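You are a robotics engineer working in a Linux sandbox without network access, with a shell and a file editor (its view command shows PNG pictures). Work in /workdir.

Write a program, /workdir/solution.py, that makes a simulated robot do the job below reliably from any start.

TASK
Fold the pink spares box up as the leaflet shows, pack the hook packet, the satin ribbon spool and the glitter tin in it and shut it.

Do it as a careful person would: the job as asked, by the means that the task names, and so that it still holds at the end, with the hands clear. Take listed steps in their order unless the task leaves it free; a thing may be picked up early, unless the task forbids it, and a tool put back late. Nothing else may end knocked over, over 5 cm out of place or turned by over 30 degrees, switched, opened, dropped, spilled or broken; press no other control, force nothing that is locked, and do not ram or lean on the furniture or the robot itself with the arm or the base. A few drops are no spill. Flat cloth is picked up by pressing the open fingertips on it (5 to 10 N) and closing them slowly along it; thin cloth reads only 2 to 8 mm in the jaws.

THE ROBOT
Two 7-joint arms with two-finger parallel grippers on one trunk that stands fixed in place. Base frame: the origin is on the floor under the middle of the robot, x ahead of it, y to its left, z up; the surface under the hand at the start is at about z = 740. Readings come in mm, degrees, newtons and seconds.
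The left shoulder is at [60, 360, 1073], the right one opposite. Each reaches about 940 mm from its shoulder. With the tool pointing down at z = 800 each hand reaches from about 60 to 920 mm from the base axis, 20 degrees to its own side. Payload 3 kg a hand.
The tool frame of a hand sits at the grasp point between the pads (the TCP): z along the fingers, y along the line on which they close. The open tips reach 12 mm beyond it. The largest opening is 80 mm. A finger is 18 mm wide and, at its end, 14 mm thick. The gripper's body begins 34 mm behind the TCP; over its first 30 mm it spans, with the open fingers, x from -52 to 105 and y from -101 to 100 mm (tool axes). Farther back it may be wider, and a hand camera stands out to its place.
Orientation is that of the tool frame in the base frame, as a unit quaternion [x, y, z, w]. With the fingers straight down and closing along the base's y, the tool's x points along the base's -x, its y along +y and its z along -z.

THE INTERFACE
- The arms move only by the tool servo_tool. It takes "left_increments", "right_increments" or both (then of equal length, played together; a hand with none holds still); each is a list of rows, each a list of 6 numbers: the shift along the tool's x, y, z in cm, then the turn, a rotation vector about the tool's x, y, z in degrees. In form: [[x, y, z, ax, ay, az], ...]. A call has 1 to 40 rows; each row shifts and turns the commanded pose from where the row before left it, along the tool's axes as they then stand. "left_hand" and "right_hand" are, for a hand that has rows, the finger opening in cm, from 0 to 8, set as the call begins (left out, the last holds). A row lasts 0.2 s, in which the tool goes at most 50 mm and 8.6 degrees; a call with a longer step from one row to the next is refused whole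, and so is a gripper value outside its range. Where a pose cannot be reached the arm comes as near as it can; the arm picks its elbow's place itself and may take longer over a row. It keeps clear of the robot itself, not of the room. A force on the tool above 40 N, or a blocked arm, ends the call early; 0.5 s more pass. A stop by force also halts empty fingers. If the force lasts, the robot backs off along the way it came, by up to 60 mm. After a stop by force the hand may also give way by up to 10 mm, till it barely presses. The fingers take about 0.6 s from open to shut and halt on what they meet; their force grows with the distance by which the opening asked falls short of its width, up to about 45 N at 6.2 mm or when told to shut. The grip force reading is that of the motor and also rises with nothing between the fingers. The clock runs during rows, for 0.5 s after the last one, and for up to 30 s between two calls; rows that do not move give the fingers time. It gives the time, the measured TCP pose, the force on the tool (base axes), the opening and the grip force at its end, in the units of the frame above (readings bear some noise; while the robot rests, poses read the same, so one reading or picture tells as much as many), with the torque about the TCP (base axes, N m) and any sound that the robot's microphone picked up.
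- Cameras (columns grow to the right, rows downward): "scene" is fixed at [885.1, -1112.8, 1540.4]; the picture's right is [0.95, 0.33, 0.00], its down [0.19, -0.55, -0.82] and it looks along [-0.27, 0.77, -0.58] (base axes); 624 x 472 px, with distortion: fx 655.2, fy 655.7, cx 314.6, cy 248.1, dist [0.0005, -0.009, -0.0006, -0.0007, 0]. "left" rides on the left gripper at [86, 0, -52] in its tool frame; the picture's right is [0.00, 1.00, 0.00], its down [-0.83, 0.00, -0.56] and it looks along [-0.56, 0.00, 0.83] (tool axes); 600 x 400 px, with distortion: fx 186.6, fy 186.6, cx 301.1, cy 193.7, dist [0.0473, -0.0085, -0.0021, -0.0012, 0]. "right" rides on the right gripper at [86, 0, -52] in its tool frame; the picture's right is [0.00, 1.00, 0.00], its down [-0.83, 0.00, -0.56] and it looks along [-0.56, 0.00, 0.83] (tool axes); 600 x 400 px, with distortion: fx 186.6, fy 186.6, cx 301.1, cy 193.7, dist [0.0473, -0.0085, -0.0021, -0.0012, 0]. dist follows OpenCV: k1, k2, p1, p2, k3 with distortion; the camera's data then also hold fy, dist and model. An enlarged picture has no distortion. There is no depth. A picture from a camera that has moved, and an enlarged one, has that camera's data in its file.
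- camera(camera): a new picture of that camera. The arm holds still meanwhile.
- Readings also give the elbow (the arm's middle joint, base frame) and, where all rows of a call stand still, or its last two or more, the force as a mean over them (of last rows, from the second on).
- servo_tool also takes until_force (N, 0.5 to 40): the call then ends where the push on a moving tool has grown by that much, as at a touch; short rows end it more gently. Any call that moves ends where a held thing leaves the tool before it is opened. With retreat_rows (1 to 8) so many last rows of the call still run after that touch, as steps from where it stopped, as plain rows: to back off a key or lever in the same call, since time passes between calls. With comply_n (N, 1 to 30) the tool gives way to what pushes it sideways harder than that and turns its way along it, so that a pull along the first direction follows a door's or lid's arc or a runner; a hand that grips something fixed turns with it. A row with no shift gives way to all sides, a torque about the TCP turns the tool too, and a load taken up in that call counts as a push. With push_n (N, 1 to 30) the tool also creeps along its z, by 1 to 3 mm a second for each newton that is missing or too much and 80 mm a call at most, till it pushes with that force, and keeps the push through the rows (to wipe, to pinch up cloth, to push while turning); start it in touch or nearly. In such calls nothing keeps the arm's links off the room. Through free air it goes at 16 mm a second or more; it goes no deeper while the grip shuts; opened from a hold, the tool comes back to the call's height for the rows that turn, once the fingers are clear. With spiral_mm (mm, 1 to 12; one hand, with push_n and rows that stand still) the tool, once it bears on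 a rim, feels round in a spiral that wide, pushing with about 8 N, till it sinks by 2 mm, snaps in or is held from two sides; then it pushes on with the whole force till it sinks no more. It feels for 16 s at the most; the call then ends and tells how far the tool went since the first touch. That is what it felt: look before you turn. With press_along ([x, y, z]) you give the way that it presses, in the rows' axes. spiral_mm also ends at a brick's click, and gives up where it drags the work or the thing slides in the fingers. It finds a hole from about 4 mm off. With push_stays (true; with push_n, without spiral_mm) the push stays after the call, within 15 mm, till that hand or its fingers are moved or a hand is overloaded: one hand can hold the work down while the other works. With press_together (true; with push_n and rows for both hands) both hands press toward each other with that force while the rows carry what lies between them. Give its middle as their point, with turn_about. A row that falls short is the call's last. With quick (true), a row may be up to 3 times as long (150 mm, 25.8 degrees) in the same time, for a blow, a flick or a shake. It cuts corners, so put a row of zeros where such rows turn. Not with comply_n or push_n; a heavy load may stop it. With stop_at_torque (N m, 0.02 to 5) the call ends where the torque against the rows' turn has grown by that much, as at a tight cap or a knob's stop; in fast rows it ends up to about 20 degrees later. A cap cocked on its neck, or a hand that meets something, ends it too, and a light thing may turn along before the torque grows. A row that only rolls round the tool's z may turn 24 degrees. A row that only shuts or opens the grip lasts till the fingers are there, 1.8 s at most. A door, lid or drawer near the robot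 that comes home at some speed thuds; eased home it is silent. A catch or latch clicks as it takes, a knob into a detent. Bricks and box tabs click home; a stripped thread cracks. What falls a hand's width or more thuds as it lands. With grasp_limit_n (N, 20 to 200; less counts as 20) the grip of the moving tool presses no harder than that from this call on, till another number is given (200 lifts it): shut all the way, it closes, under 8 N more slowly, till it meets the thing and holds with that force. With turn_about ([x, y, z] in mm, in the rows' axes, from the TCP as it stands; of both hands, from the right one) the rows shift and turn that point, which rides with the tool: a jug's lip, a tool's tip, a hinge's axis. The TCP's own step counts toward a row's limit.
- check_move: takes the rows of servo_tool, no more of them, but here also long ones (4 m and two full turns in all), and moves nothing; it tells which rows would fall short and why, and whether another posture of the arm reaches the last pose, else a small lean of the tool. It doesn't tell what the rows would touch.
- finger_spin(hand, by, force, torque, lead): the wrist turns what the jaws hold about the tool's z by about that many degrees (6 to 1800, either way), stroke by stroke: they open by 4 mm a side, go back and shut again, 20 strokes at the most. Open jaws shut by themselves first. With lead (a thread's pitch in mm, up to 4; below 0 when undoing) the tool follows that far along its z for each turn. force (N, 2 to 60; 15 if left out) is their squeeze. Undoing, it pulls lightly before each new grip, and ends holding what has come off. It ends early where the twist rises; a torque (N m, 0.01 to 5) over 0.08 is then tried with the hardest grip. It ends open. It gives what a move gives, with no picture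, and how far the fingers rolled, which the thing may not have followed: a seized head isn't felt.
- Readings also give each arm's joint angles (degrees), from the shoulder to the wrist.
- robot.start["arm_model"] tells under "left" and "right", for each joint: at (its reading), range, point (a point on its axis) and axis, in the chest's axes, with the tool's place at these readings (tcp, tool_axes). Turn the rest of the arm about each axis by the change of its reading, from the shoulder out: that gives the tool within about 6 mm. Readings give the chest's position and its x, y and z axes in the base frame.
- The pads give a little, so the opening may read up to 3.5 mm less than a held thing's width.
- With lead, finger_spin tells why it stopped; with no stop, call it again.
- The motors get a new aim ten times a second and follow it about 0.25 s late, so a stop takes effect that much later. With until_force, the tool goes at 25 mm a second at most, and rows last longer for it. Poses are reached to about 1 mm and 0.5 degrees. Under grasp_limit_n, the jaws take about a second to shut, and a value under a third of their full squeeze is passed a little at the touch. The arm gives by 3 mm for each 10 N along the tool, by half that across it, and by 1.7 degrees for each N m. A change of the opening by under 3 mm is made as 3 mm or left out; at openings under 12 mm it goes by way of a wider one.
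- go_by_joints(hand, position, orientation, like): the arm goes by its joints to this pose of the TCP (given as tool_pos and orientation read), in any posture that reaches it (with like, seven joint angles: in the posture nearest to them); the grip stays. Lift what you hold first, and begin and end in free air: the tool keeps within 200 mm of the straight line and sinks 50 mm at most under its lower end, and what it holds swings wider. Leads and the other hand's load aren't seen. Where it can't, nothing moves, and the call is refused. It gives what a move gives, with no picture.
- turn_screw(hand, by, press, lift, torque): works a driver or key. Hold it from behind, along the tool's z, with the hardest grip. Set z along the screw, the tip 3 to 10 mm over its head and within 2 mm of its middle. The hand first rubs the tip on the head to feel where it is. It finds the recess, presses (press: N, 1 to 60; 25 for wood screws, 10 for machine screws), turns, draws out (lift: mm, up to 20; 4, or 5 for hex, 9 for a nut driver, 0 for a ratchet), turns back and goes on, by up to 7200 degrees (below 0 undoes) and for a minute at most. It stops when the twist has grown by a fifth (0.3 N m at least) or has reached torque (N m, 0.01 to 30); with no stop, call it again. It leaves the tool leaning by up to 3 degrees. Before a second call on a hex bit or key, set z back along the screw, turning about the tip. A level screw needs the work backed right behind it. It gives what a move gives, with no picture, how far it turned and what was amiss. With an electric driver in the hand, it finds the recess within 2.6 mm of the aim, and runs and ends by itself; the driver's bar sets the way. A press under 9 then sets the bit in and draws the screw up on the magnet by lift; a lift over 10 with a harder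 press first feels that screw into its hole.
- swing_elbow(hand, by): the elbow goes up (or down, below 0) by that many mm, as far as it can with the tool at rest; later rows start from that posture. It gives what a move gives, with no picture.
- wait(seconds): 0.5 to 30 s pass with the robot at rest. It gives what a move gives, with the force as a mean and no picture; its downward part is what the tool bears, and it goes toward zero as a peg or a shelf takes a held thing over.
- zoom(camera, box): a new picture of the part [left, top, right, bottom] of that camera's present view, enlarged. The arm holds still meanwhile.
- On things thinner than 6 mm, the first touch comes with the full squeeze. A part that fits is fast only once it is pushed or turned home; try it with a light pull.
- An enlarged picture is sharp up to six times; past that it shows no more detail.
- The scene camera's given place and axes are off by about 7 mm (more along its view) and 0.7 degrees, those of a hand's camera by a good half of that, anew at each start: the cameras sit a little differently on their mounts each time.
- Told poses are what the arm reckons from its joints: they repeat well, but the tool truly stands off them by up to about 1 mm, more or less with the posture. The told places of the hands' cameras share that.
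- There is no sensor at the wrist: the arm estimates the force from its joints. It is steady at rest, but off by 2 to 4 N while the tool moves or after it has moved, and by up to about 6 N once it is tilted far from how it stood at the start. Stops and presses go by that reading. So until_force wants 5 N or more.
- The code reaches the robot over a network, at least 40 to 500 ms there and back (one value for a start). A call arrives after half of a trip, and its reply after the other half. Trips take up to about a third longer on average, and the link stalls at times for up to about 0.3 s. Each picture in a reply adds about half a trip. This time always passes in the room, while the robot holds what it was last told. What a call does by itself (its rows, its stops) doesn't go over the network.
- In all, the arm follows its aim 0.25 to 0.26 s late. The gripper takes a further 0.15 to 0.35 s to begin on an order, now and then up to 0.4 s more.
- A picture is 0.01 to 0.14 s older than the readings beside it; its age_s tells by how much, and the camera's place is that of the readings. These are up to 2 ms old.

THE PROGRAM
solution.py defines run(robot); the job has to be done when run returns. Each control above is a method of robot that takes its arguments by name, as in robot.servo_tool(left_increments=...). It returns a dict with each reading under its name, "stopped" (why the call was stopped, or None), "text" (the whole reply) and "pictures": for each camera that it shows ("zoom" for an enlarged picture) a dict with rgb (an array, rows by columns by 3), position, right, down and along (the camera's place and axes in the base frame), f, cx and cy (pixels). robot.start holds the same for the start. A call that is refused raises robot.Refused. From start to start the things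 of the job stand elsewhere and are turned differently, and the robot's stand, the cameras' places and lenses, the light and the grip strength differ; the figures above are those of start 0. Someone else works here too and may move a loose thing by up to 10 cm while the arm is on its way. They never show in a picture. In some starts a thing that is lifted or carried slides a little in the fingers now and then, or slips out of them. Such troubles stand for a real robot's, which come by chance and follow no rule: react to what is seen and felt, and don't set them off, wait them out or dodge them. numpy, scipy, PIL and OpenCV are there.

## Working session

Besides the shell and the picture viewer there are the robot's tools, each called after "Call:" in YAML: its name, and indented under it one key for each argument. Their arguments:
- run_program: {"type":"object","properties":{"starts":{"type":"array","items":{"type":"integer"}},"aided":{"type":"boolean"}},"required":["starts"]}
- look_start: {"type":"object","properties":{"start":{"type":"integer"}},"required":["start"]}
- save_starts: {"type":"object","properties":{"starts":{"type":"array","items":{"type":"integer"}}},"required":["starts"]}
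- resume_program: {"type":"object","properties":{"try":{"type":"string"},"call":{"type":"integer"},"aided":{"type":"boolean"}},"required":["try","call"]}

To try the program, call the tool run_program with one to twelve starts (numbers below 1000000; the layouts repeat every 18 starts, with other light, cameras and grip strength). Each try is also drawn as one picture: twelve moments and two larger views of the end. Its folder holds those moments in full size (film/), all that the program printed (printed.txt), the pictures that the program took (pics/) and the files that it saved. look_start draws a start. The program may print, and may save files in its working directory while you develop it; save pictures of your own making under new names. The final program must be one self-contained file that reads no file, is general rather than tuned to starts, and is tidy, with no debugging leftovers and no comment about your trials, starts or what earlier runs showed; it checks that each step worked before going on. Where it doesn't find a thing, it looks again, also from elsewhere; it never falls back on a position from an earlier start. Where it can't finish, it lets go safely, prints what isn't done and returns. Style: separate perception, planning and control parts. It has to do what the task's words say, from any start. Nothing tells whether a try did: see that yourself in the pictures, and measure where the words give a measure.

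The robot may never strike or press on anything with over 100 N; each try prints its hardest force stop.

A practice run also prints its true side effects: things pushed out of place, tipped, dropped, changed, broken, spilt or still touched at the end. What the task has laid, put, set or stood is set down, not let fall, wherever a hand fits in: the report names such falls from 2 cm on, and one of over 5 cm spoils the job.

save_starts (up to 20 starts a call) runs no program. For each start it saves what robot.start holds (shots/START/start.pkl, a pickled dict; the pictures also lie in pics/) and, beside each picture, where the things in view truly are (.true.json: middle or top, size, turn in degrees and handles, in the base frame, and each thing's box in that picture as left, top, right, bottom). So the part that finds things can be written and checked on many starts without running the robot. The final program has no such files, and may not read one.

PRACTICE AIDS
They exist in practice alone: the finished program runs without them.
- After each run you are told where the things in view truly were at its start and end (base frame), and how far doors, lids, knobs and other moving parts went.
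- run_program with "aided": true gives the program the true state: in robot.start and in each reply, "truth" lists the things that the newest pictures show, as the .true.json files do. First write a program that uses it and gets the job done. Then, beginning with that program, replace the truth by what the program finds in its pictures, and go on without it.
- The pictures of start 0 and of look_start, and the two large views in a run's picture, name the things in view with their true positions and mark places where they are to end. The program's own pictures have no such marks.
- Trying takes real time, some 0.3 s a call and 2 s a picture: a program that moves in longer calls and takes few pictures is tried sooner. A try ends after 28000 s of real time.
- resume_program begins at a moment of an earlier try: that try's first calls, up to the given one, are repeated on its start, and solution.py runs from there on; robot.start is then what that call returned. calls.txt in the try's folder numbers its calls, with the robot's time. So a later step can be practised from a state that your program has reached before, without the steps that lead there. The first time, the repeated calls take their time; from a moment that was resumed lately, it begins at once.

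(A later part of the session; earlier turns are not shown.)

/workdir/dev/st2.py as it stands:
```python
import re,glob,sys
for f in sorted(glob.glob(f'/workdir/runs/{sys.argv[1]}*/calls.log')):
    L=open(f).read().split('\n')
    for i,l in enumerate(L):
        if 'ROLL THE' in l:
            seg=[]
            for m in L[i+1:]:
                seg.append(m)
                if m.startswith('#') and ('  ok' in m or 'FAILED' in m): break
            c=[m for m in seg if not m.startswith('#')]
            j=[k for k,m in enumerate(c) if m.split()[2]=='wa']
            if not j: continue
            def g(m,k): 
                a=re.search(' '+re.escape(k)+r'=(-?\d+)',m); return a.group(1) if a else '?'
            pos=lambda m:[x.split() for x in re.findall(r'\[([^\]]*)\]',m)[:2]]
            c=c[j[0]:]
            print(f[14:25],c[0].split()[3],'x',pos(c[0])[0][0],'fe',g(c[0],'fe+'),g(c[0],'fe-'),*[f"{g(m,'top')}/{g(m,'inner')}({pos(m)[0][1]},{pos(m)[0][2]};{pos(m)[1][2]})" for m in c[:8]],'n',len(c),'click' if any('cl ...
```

```bash
cd /workdir; sed -n 1,400p src/c_plan.py
```

```text
# ======================================================================== planning: strokes
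# A stroke is a list of legs; a leg is one servo call. All poses are in the box frame.

Key = namedtuple('Key', 'p R angles')                       # a pose, and the creases as they stand by then
Leg = namedtuple('Leg', 'keys opening options', defaults=(None, {}))
Way = namedtuple('Way', 'cost legs')                        # one way of making a stroke

HOVER = 125.0
WIDE = 80.0
RIM = 54.5


class Crease:
    """A level crease, and the stretch of card beyond it. Angles count from the table."""

    def __init__(self, hinge, out, length):
        self.hinge, self.out, self.length, self.along = hinge, out, length, np.cross(out, Z)

    @classmethod
    def of(cls, name, shift=0.0):
        panel = PANELS[name]
        return cls(panel.hinge + shift * np.cross(panel.out, Z), panel.out, ((panel.outline - panel.hinge) @ panel.out).max())

    def direction(self, angle):
        return self.out * np.cos(np.radians(angle)) + Z * np.sin(np.radians(angle))

    def face(self, angle, radius):
        """The point of the card's outer face at this radius."""
        return self.hinge + radius * self.direction(angle) - CARD / 2 * self.direction(angle + 90)


def key(point, R, spot, angles):
    """The pose that brings a spot of the hand (tool frame) to a point."""
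    return Key(point - R @ spot, R, angles)


def moved(k, shift):
    return Key(k.p + shift, k.R, k.angles)


def raised(k, height):
    return moved(k, height * Z)


def low_corner(R):
    """Where along the tool's x the fingertips are lowest."""
    return -HALF_PAD * np.sign(R[2, 0]) if abs(R[2, 0]) > 0.02 else 0.0


def hold_ways(places, headings, leans, opening=WIDE, height=CARD, force=28):
    """Ways to press the box on the table with both fingertips."""
    ways = []
    for (x, y), angle, lean in itertools.product(places, headings, leans):
        R = pointing_down(heading(angle))
        R = leaned(R, R[:, 0], lean)
        down = key(vec(x, y, height), R, vec(low_corner(R), 0, TIP), None)
        keys = [moved(raised(down, 14), -gap * R[:, 2]) for gap in (HOVER - 14, 36, 16)] + [raised(down, h) for h in (14, 5, 0)]
        ways.append(Way(abs(lean) / 20, [Leg(keys, opening, {'hold': force})]))
    return ways


def view_ways(target, headings, height, lean=0):
    """Ways to hold a hand's camera over a point, with the camera to the side of these headings."""
    ways = []
    for (rank, angle), ahead in itertools.product(enumerate(headings), (70, 20, 120)):
        R = leaned(pointing_down(heading(angle - 90)), heading(angle), lean)
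        ways.append(Way(rank / 2 + abs(ahead - 70) / 50, [Leg([Key(target + ahead * heading(angle) + height * Z, R, {})], WIDE)]))
    return ways


class Pusher:
    """A flat of a fingertip that faces a crease from outside: the pad of the outer finger, or the flanks of both."""

    def __init__(self, crease, flip, sway, folded, opening=0):
        self.crease, self.flip, self.folded, self.opening = crease, flip, folded, opening
        self.upright = leaned(pointing_down(flip * (crease.out if opening else crease.along)), crease.along, sway)
        self.thickness = FINGER if opening else 2 * HALF_PAD

    def at(self, point, tilt, angle):
        R = leaned(self.upright, self.crease.out, tilt)
        if self.opening:
            return key(point, R, vec(low_corner(R), self.flip * self.opening / 2, TIP), self.folded(angle))
        return key(point, R, vec(-HALF_PAD * np.sign(R[:, 0] @ self.crease.out), 0, TIP), self.folded(angle))

    def by_edge(self, tilt, steps):
        """Keys at (distance out, height) from the foot of the flat panel's edge."""
        edge = self.crease.face(0, self.crease.length)
        return [self.at(edge + out * self.crease.out + height * Z, tilt, 0) for out, height in steps]

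    def push(self, angle, tilt, depth):
        """The key that has the card at an angle: up to about upright by its edge, beyond that by its face."""
        crease = self.crease
        if angle < 90 - tilt:
            point = crease.face(angle, crease.length) - depth * (rot(crease.along, -tilt) @ Z)
        else:
            point = crease.face(angle, crease.length - depth)
            point = point - max(self.thickness * np.sin(np.radians(angle + tilt - 180)), 0) * crease.direction(angle + 90)
        return self.at(point, tilt, angle)


def prise_ways(name, angles, shifts, squeeze, peaks):
    """Ways to take a flat panel up by friction on its edge, and again with a lower bite, so that the crease keeps a bend."""
    ways = []
    for shift, flip, sway, opening in itertools.product(shifts, (1, -1), (0, 10, -10), (WIDE, 62)):
        pad = Pusher(Crease.of(name, shift), flip, sway, lambda angle: {**angles, name: angle}, opening)
        tilt = np.degrees((CARD + 1.1) / opening)       # just enough for the inner finger to clear the card
        by_edge = partial(pad.by_edge, tilt)
        push, again = ({'push': -force * pad.crease.out} for force in (squeeze, squeeze - 4))
        first, second = ([pad.push(a, tilt, 1.5) for a in np.linspace(0, top, rows + 1)[1:]] for top, rows in zip(peaks, (6, 9)))
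        legs = [Leg(by_edge([(30, HOVER), (7, 22)]), opening), Leg(by_edge([(7, 8), (7, 2), (7, 0), (4, -0.5), (1, -0.5)])),
                Leg(by_edge([(1, -0.5)]) * 7, None, push), Leg(first, None, push),
                Leg(by_edge([(3, 19), (11, 12), (11, 3), (9, 0), (5, -0.3), (3, -0.3)])),
                Leg(by_edge([(3, -0.3)]) * 6, None, again), Leg(second, None, {**again, 'dwell': 2}),
                Leg(by_edge([(-5, 21), (3, 16), (10, 16), (18, 45), (30, HOVER)]))]
        ways.append(Way(abs(sway) / 8 + abs(shift - shifts[0]) / 60 + (WIDE - opening) ** 2 / 250, legs))
    return ways


def buckle_ways(angles):
    """Ways to fold the inner wall over with one pad. A hard squeeze along the card makes its own crease give, not the one beside it."""
    ways = []
    for shift, flip, sway, lean in itertools.product((0, 8, -8), (1, -1), (0, 8, -8), (10, 22)):
        pad = Pusher(Crease.of('inner', shift), flip, sway, lambda angle: {**angles, 'inner': angle}, WIDE)
        tilt = np.degrees((CARD + 1.1) / WIDE)
        by_edge = partial(pad.by_edge, tilt)
        feel, hard, eased = ({'push': -force * pad.crease.out} for force in (10, 28, 16))

        def arc(steps):
            return [pad.push(a, np.interp(a, (60, 110), (tilt, lean)), np.interp(a, (60, 90), (1.5, 14))) for a in steps]

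        back = arc(np.linspace(140, 66, 7)[1:])
        legs = [Leg(by_edge([(10, HOVER), (7, 22)]), WIDE), Leg(by_edge([(7, 8), (7, 2), (7, 0), (4, -0.5), (1, -0.5)])),
                Leg(by_edge([(1, -0.5)]) * 4, None, feel), Leg(by_edge([(1, -1.5)]) * 5, None, hard), Leg(arc(np.linspace(6, 36, 6)), None, hard),
                Leg(arc([36, 36, *np.linspace(36, 60, 6)]), None, eased), Leg(arc(np.linspace(68, 140, 13)), None, {'dwell': 5}),
                Leg(back + [moved(back[-1], 10 * pad.crease.out + height * Z) for height in (10, 45, HOVER - 30)])]
        ways.append(Way(abs(sway) / 8 + abs(shift) / 30 + lean / 40, legs))
    return ways


def overfold_ways(name, angles, shifts, peak, force):
    """Ways to push a raised panel over and press it down, so that it springs back to about upright."""
    ways = []
    for shift, flip, lean in itertools.product(shifts, (1, -1), (12, 22)):
        flank = Pusher(Crease.of(name, shift), flip, 0, lambda angle: {**angles, name: angle})
        crease = flank.crease

        def arc(steps):
            return [flank.push(a, np.interp(a, (35, 75), (2, lean)), min(9, crease.face(a, crease.length)[2] - 3.5)) for a in steps]

        low = max(angles.get(name, 0) - 14, 12)
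        start = moved(arc([low])[0], 9 * crease.out)
        press = -force * crease.direction(90 - (180 - peak) / 2)
        back = arc(np.linspace(peak, 70, 7)[1:])
        legs = [Leg([raised(start, HOVER), raised(start, 25), raised(start, 6), start], 0),
                Leg(arc(np.linspace(low, peak, 22)), None, {'press': press} if force else {'dwell': 5}),
                Leg(back + [raised(back[-1], 45), raised(back[-1], HOVER - 30)])]
        ways.append(Way(abs(lean - 12) / 20 + abs(shift - shifts[0]) / 60, legs))
    return ways


def outside(name, state, y, x=0.0):
    """Where a point of a panel's outer face, given as on the flat blank, is in this state."""
    R, t = panel_frames(state)[name]
    return R @ vec(x, y, 0) + t


def swing_ways(angles):
    """Ways to stand the back wall up by pushing the far end of the lid from behind."""
    ways = []
    crease = Crease(PANELS['back'].hinge, Y, 174.5)
    for x, flip, tilt in itertools.product((0, 30, -30), (1, -1), (33, 25, 42)):
        flank = Pusher(Crease(crease.hinge + x * X, Y, crease.length), flip, 0, lambda angle: {**angles, 'back': angle})

        def arc(steps):
            return [flank.push(a, np.interp(a, (55, 90), (tilt, 20)), np.interp(a, (25, 90), (16, 13))) for a in steps]

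        up, down = arc(np.linspace(angles['back'], 89, 16)), arc(np.linspace(89, 46, 8)[1:])
        start, end = moved(up[0], 22 * Y), moved(down[-1], 16 * Y)
        above = moved(start, -60 * start.R[:, 2])
        legs = [Leg([raised(above, 30), above, start], 0), Leg(up, None, {'dwell': 6}), Leg(down + [end, raised(end, 60)])]
        ways.append(Way(abs(x) / 60 + abs(tilt - 33) / 15, legs))
    return ways


def shut_ways(angles):
    """Ways to swing the lid over with the rear finger, tuck its flap in with the front one and press it home."""
    ways = []
    back, lid, flap = (angles.get(name, 0) for name in ('back', 'lid', 'flap'))
    for x, flip in itertools.product((0, 20, -20, 40, -40), (1, -1)):
        def tool(tilt):
            return leaned(pointing_down(flip * Y), Y, tilt)

        def rear(back, lid, depth, tilt, opening, gap=0.0, flap=flap):
            state = {**angles, 'back': back, 'lid': lid, 'flap': flap}
            point = outside('lid', state, 241 - depth, x)
            if back + lid < 90 - tilt:
                point = outside('lid', state, 241, x) + depth * tool(tilt)[:, 2]
            return key(point + gap * flip * tool(tilt)[:, 1], tool(tilt), vec(0, flip * opening / 2, TIP), state)

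        def front(back, lid, flap, radius=32):
            state = {**angles, 'back': back, 'lid': lid, 'flap': flap}
            tip = outside('flap', state, 241 + radius, x)
            along = unit(outside('lid', state, 118) - outside('lid', state, 241))
            foot = outside('lid', state, 241, x) + np.cross(X, along)
            foot = foot + along * ((tip - foot) @ along)
            span = foot + along * np.sqrt(66 ** 2 - ((tip - foot) ** 2).sum()) - tip
            return key(tip, tool(-np.degrees(np.arctan2(span[2], span[1]))), vec(0, -flip * 33, TIP), state)

        start = rear(back, lid, 11, 46, WIDE, 22)
        above = moved(start, -60 * start.R[:, 2])
        stand = [rear(a, lid, np.interp(a, (45, 90), (11, 20)), np.interp(a, (45, 90), (46, 20)), WIDE) for a in np.linspace(back, 90, 10)]
        over = [rear(90, a, np.interp(a, (5, 50), (20, 38)), 20, WIDE) for a in np.linspace(lid, 58, 15)[1:]]
        tuck = [front(*step) for step in ((90, 60, flap), (89, 61, flap + 8), (87, 63, 70), (86, 65, 80), (85, 66, 90), (85, 67, 99), (85, 68, 107),
                                          (85, 70, 111), (85, 73, 111), (85, 76, 111, 30), (85, 79, 110, 25), (85, 82, 106, 20), (85, 85, 95, 14))]
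        held = tuck[-1].p + tuck[-1].R @ vec(0, flip * 33, TIP)
        clear = key(held, tool(0), vec(0, flip * WIDE / 2, TIP), tuck[-1].angles)
        home = [rear(85, a, 62, np.interp(a, (86, 92), (0, 10)), WIDE, flap=90) for a in np.linspace(87, 95, 6)]
        legs = [Leg([raised(above, 30), above, start], WIDE), Leg(stand + over), Leg(tuck[:1] * 2, 66), Leg(tuck[1:]), Leg([clear], WIDE),
                Leg(home, None, {'release': True, 'dwell': 1}), Leg([raised(home[-1], h) for h in (0, 6, 14, 30, 90)])]
        ways.append(Way(abs(x) / 60, legs))
    return ways


def steer_legs(name, spot, reach, flip, states, back, dwell):
    """Grips a standing panel at a spot, the fingers along reach (both as on the flat blank), and steers it."""
    held = np.column_stack([np.cross(flip * Z, reach), flip * Z, reach])

    def at(state, short=0.0):
        R, t = panel_frames(state)[name]
        return Key(R @ (spot - short * reach) + t, R @ held, state)

    start, end = at(states[0]), at(back[-1])
    return [Leg([raised(at(states[0], 35), 60), at(states[0], 35), start], 34), Leg([start], 0, {'grasp_limit_n': 20}),
            Leg([at(s) for s in states[1:]], None, {'dwell': dwell}), Leg([at(s) for s in back]), Leg([end], 30),
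            Leg([at(back[-1], 35), raised(at(back[-1], 35), 60)])]


def ear_ways(name, angles, peak=147):
    """Ways to turn an ear inward round its upright crease."""
    panel = PANELS[name]
    sign = np.sign(panel.hinge[0])
    spot = vec(sign * 127, panel.hinge[1] + 42 * panel.out[1], CARD / 2)
    angles = {**angles, panel.parent: min(angles[panel.parent], 87)}
    states = [{**angles, name: a} for a in np.linspace(angles.get(name, 0), peak, 19)]
    back = [{**angles, name: a} for a in np.linspace(peak, 0.6 * peak, 8)[1:]]
    return [Way(abs(sway) / 10, steer_legs(name, spot, rot(Z, sway) @ (-sign * X), flip, states, back, 4))
            for flip in (1, -1) for sway in (0, 12, -12)]


def rolled(angles, front, top, inner):
    return {**angles, 'front': front, 'top': top, 'inner': inner}


def lift_front_ways(angles):
    """Ways to raise the front wall some way by the upright inner wall."""
    bend = vec(angles['top'], angles['inner'])
    states = [rolled(angles, front, *bend * min((112 - front) / bend.sum(), 1)) for front in np.linspace(angles.get('front', 0), 48, 13)]
    return [Way(abs(sway) / 10 + abs(x) / 60, steer_legs('inner', vec(x, -163, CARD / 2), rot(Z, sway) @ Y, flip, states, states[-2:6:-2], 3))
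            for flip in (1, -1) for x in (0, 25, -25, 50, -50) for sway in (0, 12, -12)]


def lift_back_ways(angles):
    """Ways to raise the back wall and the lid some way by a wing."""
    states = [{**angles, 'back': back} for back in np.linspace(angles.get('back', 0), 60, 16)]
    return [Way(abs(sway - 26) / 10, steer_legs(name, vec(sign * 111, 185, CARD / 2), rot(Z, sign * sway) @ (-sign * X), flip, states, states[-2:6:-2], 4))
            for name, sign in (('wing+', 1), ('wing-', -1)) for flip in (1, -1) for sway in (26, 18, 32)]


def roll_front_ways(angles):
    """Ways to stand the front wall up with one pad, roll the inner wall over the ears with the other and press it home."""
    # The tip of the outer pad (y, z), the tilt of the hand, its opening, and the inner crease by then.
    closing = [(-71, 50, 38, 66, 95), (-71, 50, 38, 56, 95), (-71, 50, 38, 46, 95), (-71, 50, 38, 36, 95)]
    sinking = [(-70.5, 48, 34, 36, 95), (-70, 46, 30, 36, 95), (-70, 44, 27, 36, 95), (-70, 42, 24, 36, 100), (-70, 40, 22, 36, 105)]
    pinching = [(-70, 35, 17, 30, 120), (-70, 30, 12, 24, 135), (-69.5, 24, 6, 18, 150), (-69, 16, 0, 14, 170)]
    knuckle = 51 + 7 * np.cos(np.radians(angles['top']))
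    closing, sinking, pinching = ([(y, z - (58 - knuckle) * (z - 16) / 34, *rest) for y, z, *rest in steps] for steps in (closing, sinking, pinching))
    ways = []
    for flip, x, sway in itertools.product((1, -1), (0, 25, -25, 48, -48), (0, 12, -12)):
        def at(y, z, tilt, opening, roll, front=88):
            R = leaned(leaned(pointing_down(-flip * Y), X, sway * min(tilt / 20, 1)), -Y, tilt)
            return key(vec(x, y, z), R, vec(0, flip * opening / 2, TIP), rolled(angles, front, 0, roll))

        def behind(front, gap=0.0):
            slope, steep = np.radians(front), np.radians(max(front, 62))
            y, z = vec(-68, 1.5) + knuckle * vec(-np.cos(slope), np.sin(slope)) + 10.5 * vec(np.cos(steep), -np.sin(steep))
            return at(y - gap, z, np.interp(front, (20, 60), (28, 38)), WIDE, 100, front)

        start = behind(angles['front'], 14)
        legs = [Leg([raised(start, 90), raised(start, 20), start], WIDE), Leg([behind(a) for a in np.linspace(angles['front'], 87, 14)])]
        legs += [Leg([at(*step)], step[3], {'grasp_limit_n': 200}) for step in closing]
        legs += [Leg([at(*step) for step in sinking], None, {'dwell': 1})]
        legs += [Leg([at(*step)] * 2, step[3]) for step in pinching]
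        pinch = legs[-1].keys[-1]
        legs += [Leg([pinch] * 4, 8, {'snap': Y}), Leg([raised(pinch, 10), raised(pinch, HOVER - 15)])]
        ways.append(Way(abs(sway) / 10 + abs(x) / 60, legs))
    return ways


def move_ways(angles, shift, turn):
    """Ways to slide the box over the table: by its front wall once that stands, else under two fingertips."""
    shares = np.linspace(0, 1, int(max(np.linalg.norm(shift) / 12, abs(turn) / 4)) + 2)

    def along(grip):
        return [Key(rot(Z, share * turn) @ grip.p + share * shift, rot(Z, share * turn) @ grip.R, {}) for share in shares]

    ways = []
    if angles.get('front', 0) > 80:
        for x, flip, sway in itertools.product((0, 45, -45), (1, -1), (0, 15, -15)):
            grip = Key(vec(x, -63, 40), leaned(pointing_down(flip * Y), X, sway), angles)
            keys = along(grip)
            legs = [Leg([raised(grip, HOVER - 30), raised(grip, 20), grip], 36), Leg([grip], 0, {'grasp_limit_n': 20}), Leg(keys),
                    Leg(keys[-1:], 36), Leg([raised(keys[-1], HOVER - 30)])]
            ways.append(Way(abs(x) / 60 + abs(sway) / 10, legs))
    else:
        for cost, (down,) in hold_ways([(0, 0), (0, 50), (0, 105)], range(0, 360, 45), (0, 15, -15)):
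            keys, push = along(down.keys[-1]), {'push': -14 * Z}
            legs = [Leg([k._replace(angles=angles) for k in down.keys], WIDE), Leg(keys[:1] * 3, None, push), Leg(keys, None, push),
                    Leg([raised(keys[-1], h) for h in (6, 16, HOVER)])]
            ways.append(Way(cost + abs(down.keys[-1].p[1]) / 100, legs))
    return ways


# A grip on a thing: the side of its outline that the jaws close across (0 its length, 1 its width) and the hand's lean.
Grip = namedtuple('Grip', 'across lean')
Slot = namedtuple('Slot', 'cost thing closing')
GRIP_HEIGHT = 12.0
# For each grip on the packet, where the things go in the box and the heading along which the jaws close there.
SLOTS = ({PACKET: (-12, 33, 0), SPOOL: (-14, -20, 0), TIN: (48, 2, 90)},
         {PACKET: (43, 1, 90), SPOOL: (-21, 28, 15), TIN: (-25, -25, 165)})


def gripping(foot, closing, lean, angles):
    R = pointing_down(heading(closing))
    return key(foot + GRIP_HEIGHT * Z, leaned(R, R[:, 0], lean), (TIP - 5) * Z, angles)


def pick_ways(box, thing, grip):
    """Ways to take a thing up from the table."""
    width = SHAPES[thing.name][grip.across]
    closings = thing.yaw - box.yaw + 90 * grip.across + np.arange(0, 360, 180 if thing.name == PACKET else 10)
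    ways = []
    for closing, play in itertools.product(closings, (20, 11)):
        down = gripping(box.from_world(thing.foot), closing, grip.lean, box.angles)
        above = [moved(raised(down, 14), -gap * down.R[:, 2]) for gap in (95, 40, 12)]
        legs = [Leg(above, width + play), Leg([raised(down, 14), down], None, {'until_force': 14}), Leg([down], 0, {'grasp_limit_n': 24}),
                Leg([raised(down, 14), above[1], moved(above[1], -35 * down.R[:, 2])])]
        ways.append(Way(abs(grip.lean) / 8 + (play < 20), legs))
    return ways


def fetch_ways(box, thing, shift):
    """Ways to draw a thing over the table under the fingertips."""
    ways, push = [], {'push': -10 * Z}
    for cost, (down,) in hold_ways([box.from_world(thing.foot)[:2]], range(0, 360, 15), (0, -25, -40, -52), 8, THING_HEIGHT):
        down = [k._replace(angles=box.angles) for k in down.keys]
        keys = [moved(down[-1], share * shift @ box.R) for share in np.linspace(0, 1, 8)]
        legs = [Leg(down, 8), Leg(keys[:1] * 3, None, push), Leg(keys, None, push),
                Leg([raised(keys[-1], 6), raised(keys[-1], 16), moved(raised(keys[-1], 25), -70 * keys[-1].R[:, 2])])]
        ways.append(Way(cost, legs))
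    return ways


def free_slots(names, layout, packed):
    """Places (in the box's frame) and closing headings for the first of some things that leave room for the jaws and for the rest, the best first."""
    name, (x, y, wanted) = names[0], SLOTS[layout][names[0]]
    across = layout if name == PACKET else 0
    shifts = np.array(list(itertools.product(range(-96, 97, 3), range(-60, 61, 3), [0])))
    feet, slots = vec(x, y, CARD) + shifts, []

    def inside(points, low, high):
        return np.minimum(points[..., :2] - low, high - points[..., :2]).min((1, 2))

    for turn in [0] if name == PACKET else range(-90, 90, 15):
        closing, half = wanted + turn, SHAPES[name][across] / 2
        tips, shanks = (feet[:, None] + np.array(list(itertools.product(np.outer((1, -1), half + out).flat, (-HALF_PAD, 0, HALF_PAD), [0]))) @ rot(Z, closing).T
                        for out in (vec(4.5, 18.5), vec(30.5)))
        body = feet[:, None] + Thing(name, np.zeros(3), closing - 90 * across).outline()
        gaps = [other.beyond_outline(part).min(1) for other in packed for part in (tips, body)]
        slack = np.min(gaps + [inside(shanks, (-85, -58), vec(85, 61.5)), inside(body, (-81, -54), vec(81, 61.5))], 0)
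        costs = np.linalg.norm(shifts, axis=1) / 20 + abs(turn) / 60 + shortfall(slack, 1, 9)
        slots.append(Slot(costs.min(), Thing(name, feet[costs.argmin()], closing - 90 * across), closing))
    slots = sorted(slots, key=lambda slot: slot.cost)[:5]
    if names[1:]:
        slots = [slot._replace(cost=slot.cost + free_slots(names[1:], layout, [*packed, slot.thing])[0].cost) for slot in slots]
    return sorted(slots, key=lambda slot: slot.cost)


def place_ways(angles, grip, slots):
    """Ways to set a thing down in the box. The hand leans less there, to clear the rim, so the thing may touch with an edge first."""
    ways, tilt = [], np.radians(0.65 * abs(grip.lean))
    for (cost, thing, closing), flip, short in itertools.product(slots, (0, 180), (0, 3, 6)):
        width, depth = np.roll(SHAPES[thing.name][:2], grip.across)
        higher = GRIP_HEIGHT * (np.cos(tilt) - 1) + depth / 2 * np.sin(tilt) + short
        down = gripping(thing.foot + higher * Z, closing + flip, 0.35 * grip.lean, angles)
        legs = [Leg([raised(down, 85), raised(down, 55)], width), Leg([raised(down, h) for h in (30, 12, 4, 0)]),
                Leg([down] * 2, width + 9), Leg([raised(down, h) for h in (15, 50, 110)])]
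        ways.append(Way(cost - slots[0].cost + short / 3, legs))
    return ways
```

```bash
cd /workdir; cat src/d_ctrl.py
```

```text
# ======================================================================== control: the hands

GIVE = vec(0.15, 0.15, 0.3)     # how far the tool yields to a force along its axes, in mm/N


def row(a, b):
    """The servo row that leads from one pose to another."""
    turn = Rotation.from_matrix(a[1].T @ b[1]).as_rotvec(degrees=True)
    return np.concatenate([a[1].T @ (b[0] - a[0]) / 10, turn]).tolist()


class Hands:
    """Moves the arms and keeps their latest readings."""

    def __init__(self, robot, planner):
        self.robot, self.planner = robot, planner
        self.reading = dict(robot.start)
        self.aim = {hand: self.pose(hand) for hand in HANDS}
        self.mounts = {hand: np.zeros(len(MOUNT_PLAY)) for hand in HANDS}
        self.holding = None
        self.clicks = 0         # heard since the present stroke began

    def note(self, reply):
        self.clicks += str(reply.get('heard')).count('click')
        self.reading.update(reply)
        return reply

    def pose(self, hand):
        return tool_pose(self.reading, hand)

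    def width(self, hand):
        return self.reading[hand + '_grip_width']

    def joints(self, hand):
        return np.array(self.reading[hand + '_joint angles'], float)

    def force(self, hand):
        return np.array(self.reading[hand + '_ft_force'], float)

    def wait(self, seconds):
        self.note(self.robot.wait(seconds=seconds))

    def servo(self, hand, poses, opening=None, step=36, turn=8, **options):
        """Takes a hand through poses (base frame). Tells whether it got to the last one."""
        path = [self.aim[hand]]
        for pose in poses:
            path += between(path[-1], pose, step, turn)
        if opening is not None:
            options[hand + '_hand'] = opening / 10
        done, jolts = 0, 0
        while done < len(path) - 1:
            part = [self.aim[hand]] + path[done + 1:done + 41]
            options[hand + '_increments'] = [row(a, b) for a, b in zip(part, part[1:])]
            reply = self.note(self.robot.servo_tool(**options))
            if reply['stopped'] or any('out of reach' in name for name in reply):
                self.aim = {each: self.pose(each) if reply['stopped'] or each == hand else self.aim[each] for each in HANDS}
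                jolts += 1
                if 'limit' in (reply['stopped'] or ''):
                    self.press_again(other(hand))
                if not reply['stopped'] or 'until_force' in options or jolts > 1:
                    return False
                nearest = np.argmin([np.linalg.norm(p - self.aim[hand][0]) for p, _ in part])
                path = [self.aim[hand]] + between(self.aim[hand], part[nearest], step, turn) + path[done + nearest + 1:]
                done = 0
            else:
                done += len(part) - 1
                self.aim[hand] = part[-1]
        return True

    def travel(self, hand, q, box, pace=60):
        """Takes an arm to a posture by a clear way. Tells whether it got there."""
        arm = self.planner.arms[hand]
        if np.abs(q - self.joints(hand)).max() < 0.3:
            return True
        for _ in range(2):
            route = self.planner.route(hand, self.joints(hand), q, self.joints(other(hand)), box)
            if route is None:
                return False
            if self.glide(hand, route.first, pace) and (route.elbow is None or self.set_elbow(hand, route.elbow) and self.glide(hand, route.rest, pace)):
                if arm.apart(self.joints(hand), q) < 28:
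                    return True
        return False

    def glide(self, hand, line, pace):
        """Takes a hand through the poses of a row of postures."""
        arm = self.planner.arms[hand]
        return len(line) < 2 or self.servo(hand, list(zip(*arm.forward(arm.spread(line)[1:])[:2])), step=pace, turn=pace / 3.75, quick=True)

    def set_elbow(self, hand, q):
        p, R = self.aim[hand]
        try:
            reply = self.note(self.robot.go_by_joints(hand=hand, position=p.tolist(), orientation=Rotation.from_matrix(R).as_quat().tolist(), like=q.tolist()))
        except self.robot.Refused:
            return False
        if reply['stopped']:
            self.aim[hand] = self.pose(hand)
        return not reply['stopped'] and self.planner.arms[hand].apart(self.joints(hand), q) < 28

    def park(self, hand, box):
        q = self.planner.park(hand, self.joints(hand))
        return np.abs(q - self.joints(hand))[[1, 3]].max() < 12 or self.travel(hand, q, box)

    def bring(self, choice, box, pace=60):
        """Takes a hand to the start of its stroke, after moving the other one if that is idle and in the way."""
        hand, idle = choice.hand, other(choice.hand)
        if self.holding is None:
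            aside = self.planner.out_of_the_way(choice, self.joints(hand), self.joints(idle), True)
            if not (self.travel(idle, aside, box) or self.park(hand, box) and self.travel(idle, aside, box)):
                return False
        return self.travel(hand, choice.postures[0], box, pace)

    def follow(self, hand, box, legs):
        """Plays the legs of a stroke. What a push feels of the card shifts the box for the legs after it."""
        self.clicks = 0
        box = box.changed(shift=-vec(*self.mounts[hand][6:], 0) @ box.R)     # as this arm reckons its place
        for leg in legs:
            options = dict(leg.options)
            dwell, push, press, snap, release, _ = (options.pop(name, None) for name in ('dwell', 'push', 'press', 'snap', 'release', 'hold'))
            if release:
                self.lift_holder()
            if push is not None:
                push = box.R @ push
                options.update(push_n=float(np.linalg.norm(push)), press_along=(self.aim[hand][1].T @ unit(push)).tolist())
            if not self.servo(hand, [box.place(k) for k in leg.keys], leg.opening, **options):
                return False
            if push is not None:
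                shift = self.crept(hand, push)
                if all(k is leg.keys[0] for k in leg.keys):
                    box.origin = box.origin + shift
                    if np.linalg.norm(shift) > 14:
                        return False
            if press is not None:
                self.press(hand, box.R @ press, rows=22)
            if snap is not None:
                self.snap(hand, box.R @ snap)
            if dwell:
                self.wait(dwell)
        return True

    def snap(self, hand, toward):
        """Presses the pinched front wall down with the palm, rocking the hand a little, till its tabs click; then lets go."""
        (p, R), sunk = self.aim[hand], 0.0
        for i in range(12):
            if self.clicks >= 2:
                break
            sunk += np.clip((35 - self.force(hand)[2]) / 3.5, 0, 6)
            self.servo(hand, [(p - sunk * Z, leaned(R, toward, min(i, 4 + i // 8)))] * (2 if i < 3 else 8))
        self.servo(hand, [(p - (sunk - 5) * Z, R)], 34)
        self.aim[hand] = self.pose(hand)

    def back_off(self, hand, opening=None):
        """Gets a hand clear after a stroke that was cut short."""
        p, R = self.aim[hand] = self.pose(hand)
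        if opening is not None:
            self.servo(hand, [(p, R)], opening)
            p, R = self.aim[hand] = self.pose(hand)
        self.servo(hand, [(p + 8 * Z - gap * R[:, 2], R) for gap in (0, 25, max(TABLE_Z + HOVER - p[2], 40))])

    def crept(self, hand, force):
        """How far a push has taken the hand along its force. The aim is put right by that."""
        p, R = self.aim[hand]
        give = R @ (GIVE * (R.T @ force))
        shift = unit(force) * (unit(force) @ (self.pose(hand)[0] + give - p))
        self.aim[hand] = p + shift, R
        return shift

    def press(self, hand, force, rows, shift=0.0, **options):
        p, R = self.aim[hand]
        self.aim[hand] = p + shift, R
        options[hand + '_increments'] = [row((p, R), self.aim[hand])] + [[0] * 6] * (rows - 1)
        self.note(self.robot.servo_tool(push_n=float(np.linalg.norm(force)), press_along=(R.T @ unit(force)).tolist(), **options))
        self.crept(hand, force)

    def hold(self, box, choice):
        """Presses the box on the table and leaves the push standing."""
        if not self.follow(choice.hand, box, choice.legs):
            return False
        self.holding, self.foothold = choice, self.pose(choice.hand)[0]
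        self.press_again(choice.hand)
        return abs(self.pose(choice.hand)[0][2] - box.place(choice.legs[0].keys[-1])[0][2]) < 7

    def press_again(self, hand):
        """Renews the push of a holding hand. The arm yields sideways under it, and that is taken back."""
        if self.holding is not None and self.holding.hand == hand:
            force = self.holding.legs[0].options['hold']
            self.press(hand, -force * Z, rows=4)
            drift = self.foothold - self.pose(hand)[0] + GIVE[0] * self.force(hand)
            self.press(hand, -force * Z, rows=3, shift=np.clip(drift, -6, 6) * vec(1, 1, 0), push_stays=True)

    def let_go(self, box):
        """Ends a hold. The working hand leaves first, since it may be in the holder's way."""
        if self.holding is not None:
            holder, worker = self.holding.hand, other(self.holding.hand)
            self.travel(worker, self.planner.out_of_the_way(self.holding, self.joints(holder), self.joints(worker), False), box)
            self.lift_holder()

    def lift_holder(self):
        if self.holding is not None:
            hand, self.holding = self.holding.hand, None
            p, R = self.aim[hand]
            self.servo(hand, [(p + height * Z - gap * R[:, 2], R) for height, gap in ((5, 0), (16, 0), (16, 16), (16, HOVER - 14))])
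            self.aim[hand] = self.pose(hand)
```

```bash
cd /workdir; cat dev/st1.py; export OMP_NUM_THREADS=1 OPENBLAS_NUM_THREADS=1; python3 dev/st1.py '067' all | grep -i flap | cut -c1-200; python3 dev/st1.py '066' all | grep -i flap | cut -c1-200; python3 dev/st2.py '067' | cut -c1-200
```

```text
import re,glob,sys
for what,k in(('SIDE-','s-'),('SIDE+','s+'),('WING-','w-'),('WING+','w+'),('FLAP','flap')):
  print('==',what)
  for f in sorted(glob.glob(f'/workdir/runs/{sys.argv[1]}*/calls.log')):
    L=open(f).read().split('\n')
    for i,l in enumerate(L):
        if 'PRISE UP THE '+what in l:
            seg=[]
            for m in L[i+1:]:
                seg.append(m)
                if m.startswith('#') and ('  ok' in m or 'FAILED' in m): break
            res=next((m for m in L[i+len(seg):i+len(seg)+4] if ' see ' in m),'')
            c=[m for m in seg if not m.startswith('#')]
            if len(c)<8: continue
            c=c[-7:]
            def g(m): 
                a=re.search(re.escape(k)+r'=(-?\d+)',m); return a and a.group(1)
            pos=lambda m:re.findall(r'\[([^\]]*)\]',m)[:2]
            r=re.search(re.escape(k)+r' (-?\d+)/(\S+)',res)
            ok=r and int(r.group(1))>=5
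            if not ok or len(sys.argv)>2: print(f[14:25],c[0].split()[3],*pos(c[0]),sep='|',end=' '); print(re.search(r'w\d+',c[0]).group(0),'1st',g(c[1]),pos(c[1])[1],'2nd',g(c[4]),'res',r and r.group(0),'' if ok else '<<<<')
== FLAP
067_start20|r|45 242 15|1 12 -2 w80 1st 33 4 10 0 2nd 46 res flap 24/23 
067_start22|l|47 242 13|3 12 3 w80 1st 34 5 9 -1 2nd 46 res flap 23/23 
067_start23|r|-44 249 13|-3 11 2 w63 1st 33 -4 11 2 2nd 48 res flap 23/24 
067_start24|l|40 242 15|3 11 4 w80 1st 31 5 11 2 2nd 44 res flap 22/22 
067_start26|l|39 248 15|2 13 4 w80 1st 2 -1 2 -1 2nd None res flap 2/1 <<<<
067_start26|l|39 247 14|3 13 4 w80 1st None 0 1 -1 2nd None res flap -2/0 <<<<
067_start26|l|-38 241 16|-0 10 6 w80 1st None -1 -1 -1 2nd None res flap 1/1 <<<<
067_start26|l|-51 250 15|1 12 7 w64 1st 31 -1 10 1 2nd 43 res flap 20/21 
067_start29|l|44 243 15|-1 12 7 w80 1st 27 0 7 -2 2nd 41 res flap 20/20 
067_start30|l|-46 240 13|1 11 2 w80 1st 34 1 10 0 2nd 48 res flap 23/24 
067_start32|r|-45 253 15|-1 13 0 w63 1st 5 2 0 -1 2nd 40 res flap 19/19 
067_start33|l|37 244 16|4 13 8 w80 1st 29 3 10 2 2nd 43 res flap 22/21 
067_start34|l|45 242 13|3 11 2 w80 1st 34 2 7 1 2nd 46 res flap 23/23 
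== FLAP
066_start0/|l|46 242 14|0 13 4 w80 1st 32 2 8 1 2nd 46 res flap 23/23 
066_start10|l|38 243 15|3 11 1 w80 1st 33 2 10 -0 2nd 50 res flap 26/25 
066_start12|l|-47 238 14|-3 10 1 w80 1st 35 -2 10 3 2nd 52 res flap 23/27 
066_start3/|l|46 242 14|-1 13 9 w80 1st 30 2 9 2 2nd 44 res flap 23/21 
066_start5/|r|-45 241 13|-3 12 2 w80 1st 34 -2 9 2 2nd 49 res flap 23/25 
066_start6/|l|38 243 16|3 13 7 w80 1st 30 4 8 -2 2nd 44 res flap 21/21 
066_start8/|l|37 247 14|2 12 4 w80 1st 31 4 9 -0 2nd 42 res flap 21/20 
066_start9/|l|47 244 14|-0 12 5 w80 1st 31 3 12 0 2nd 43 res flap 20/21 
067_start20 r x 51 fe 90 90 4/100(102,15;23) 6/118(-59,51;1) 9/128(-59,47;5) 19/128(-60,45;17) 39/124(-61,40;26) 55/122(-64,35;17) 58/121(-64,33;24) 59/120(-64,29;23) n 55 click
067_start22 r x -26 fe 89 89 4/100(-59,59;1) 6/117(-60,52;2) 7/133(-60,45;2) 22/132(-61,40;8) 42/126(-62,32;8) 54/122(-64,30;5) 57/121(-65,28;12) 58/120(-65,23;15) n 12 click
067_start23 r x -28 fe 90 90 4/100(-57,59;4) 6/118(-59,51;2) 13/129(-60,46;2) 13/130(-60,45;4) 25/128(-61,42;14) 46/123(-62,32;9) 57/122(-64,30;4) 59/120(-65,30;16) n 21 click
067_start24 r x -1 fe 89 89 3/100(-59,59;3) 4/118(-59,52;1) 7/134(-61,45;3) 24/132(-61,39;5) 47/123(-63,30;1) 47/124(-63,30;2) 55/122(-65,29;-1) 59/120(-65,28;9) n 14 click
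067_start26 r x -26 fe 89 89 3/100(-58,58;1) 5/118(-60,52;3) 10/130(-61,47;6) 27/127(-61,41;10) 46/123(-62,31;8) 53/122(-64,31;3) 57/121(-65,29;12) 59/120(-65,23;-1) n 13 click
067_start29 r x -23 fe 89 89 4/102(-58,58;2) 5/118(-59,52;3) 8/132(-59,46;5) 24/131(-60,42;13) 47/122(-61,33;-0) 46/123(-61,34;-1) 36/119(-61,34;1) 23/80(-66,133;-1) n 8 <<<<
067_start29 r x -24 fe 89 89 24/83(-58,58;1) 28/99(-59,51;2) 31/114(-60,44;2) 37/127(-61,37;2) 46/126(-60,29;5) 55/123(-62,28;0) 59/120(-62,27;11) 60/120(-62,23;14) n 13 click
067_start30 r x -49 fe 89 89 4/102(-60,59;3) 6/117(-60,52;2) 7/136(-61,46;1) 7/134(-61,46;3) 19/136(-62,40;9) 39/128(-62,31;8) 49/125(-64,30;3) 55/123(-65,29;13) n 13 click
067_start32 r x 50 fe 89 89 4/102(103,15;24) 6/117(-60,52;3) 8/134(-61,45;3) 21/132(-61,41;6) 40/127(-61,34;12) 55/122(-64,30;8) 57/121(-64,26;14) 60/120(-64,23;19) n 13 click
067_start33 r x -21 fe 89 89 4/104(-58,58;3) 4/121(-58,51;2) 8/135(-59,44;2) 26/132(-60,39;7) 42/126(-61,32;9) 55/123(-63,30;2) 58/121(-63,30;14) 60/120(-63,26;20) n 16 click
067_start34 r x -23 fe 89 89 4/103(-59,59;2) 6/118(-60,52;3) 7/133(-59,45;3) 18/137(-60,39;6) 42/128(-61,31;6) 53/124(-63,29;2) 58/121(-63,29;11) 59/120(-64,23;13) n 13 click
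```

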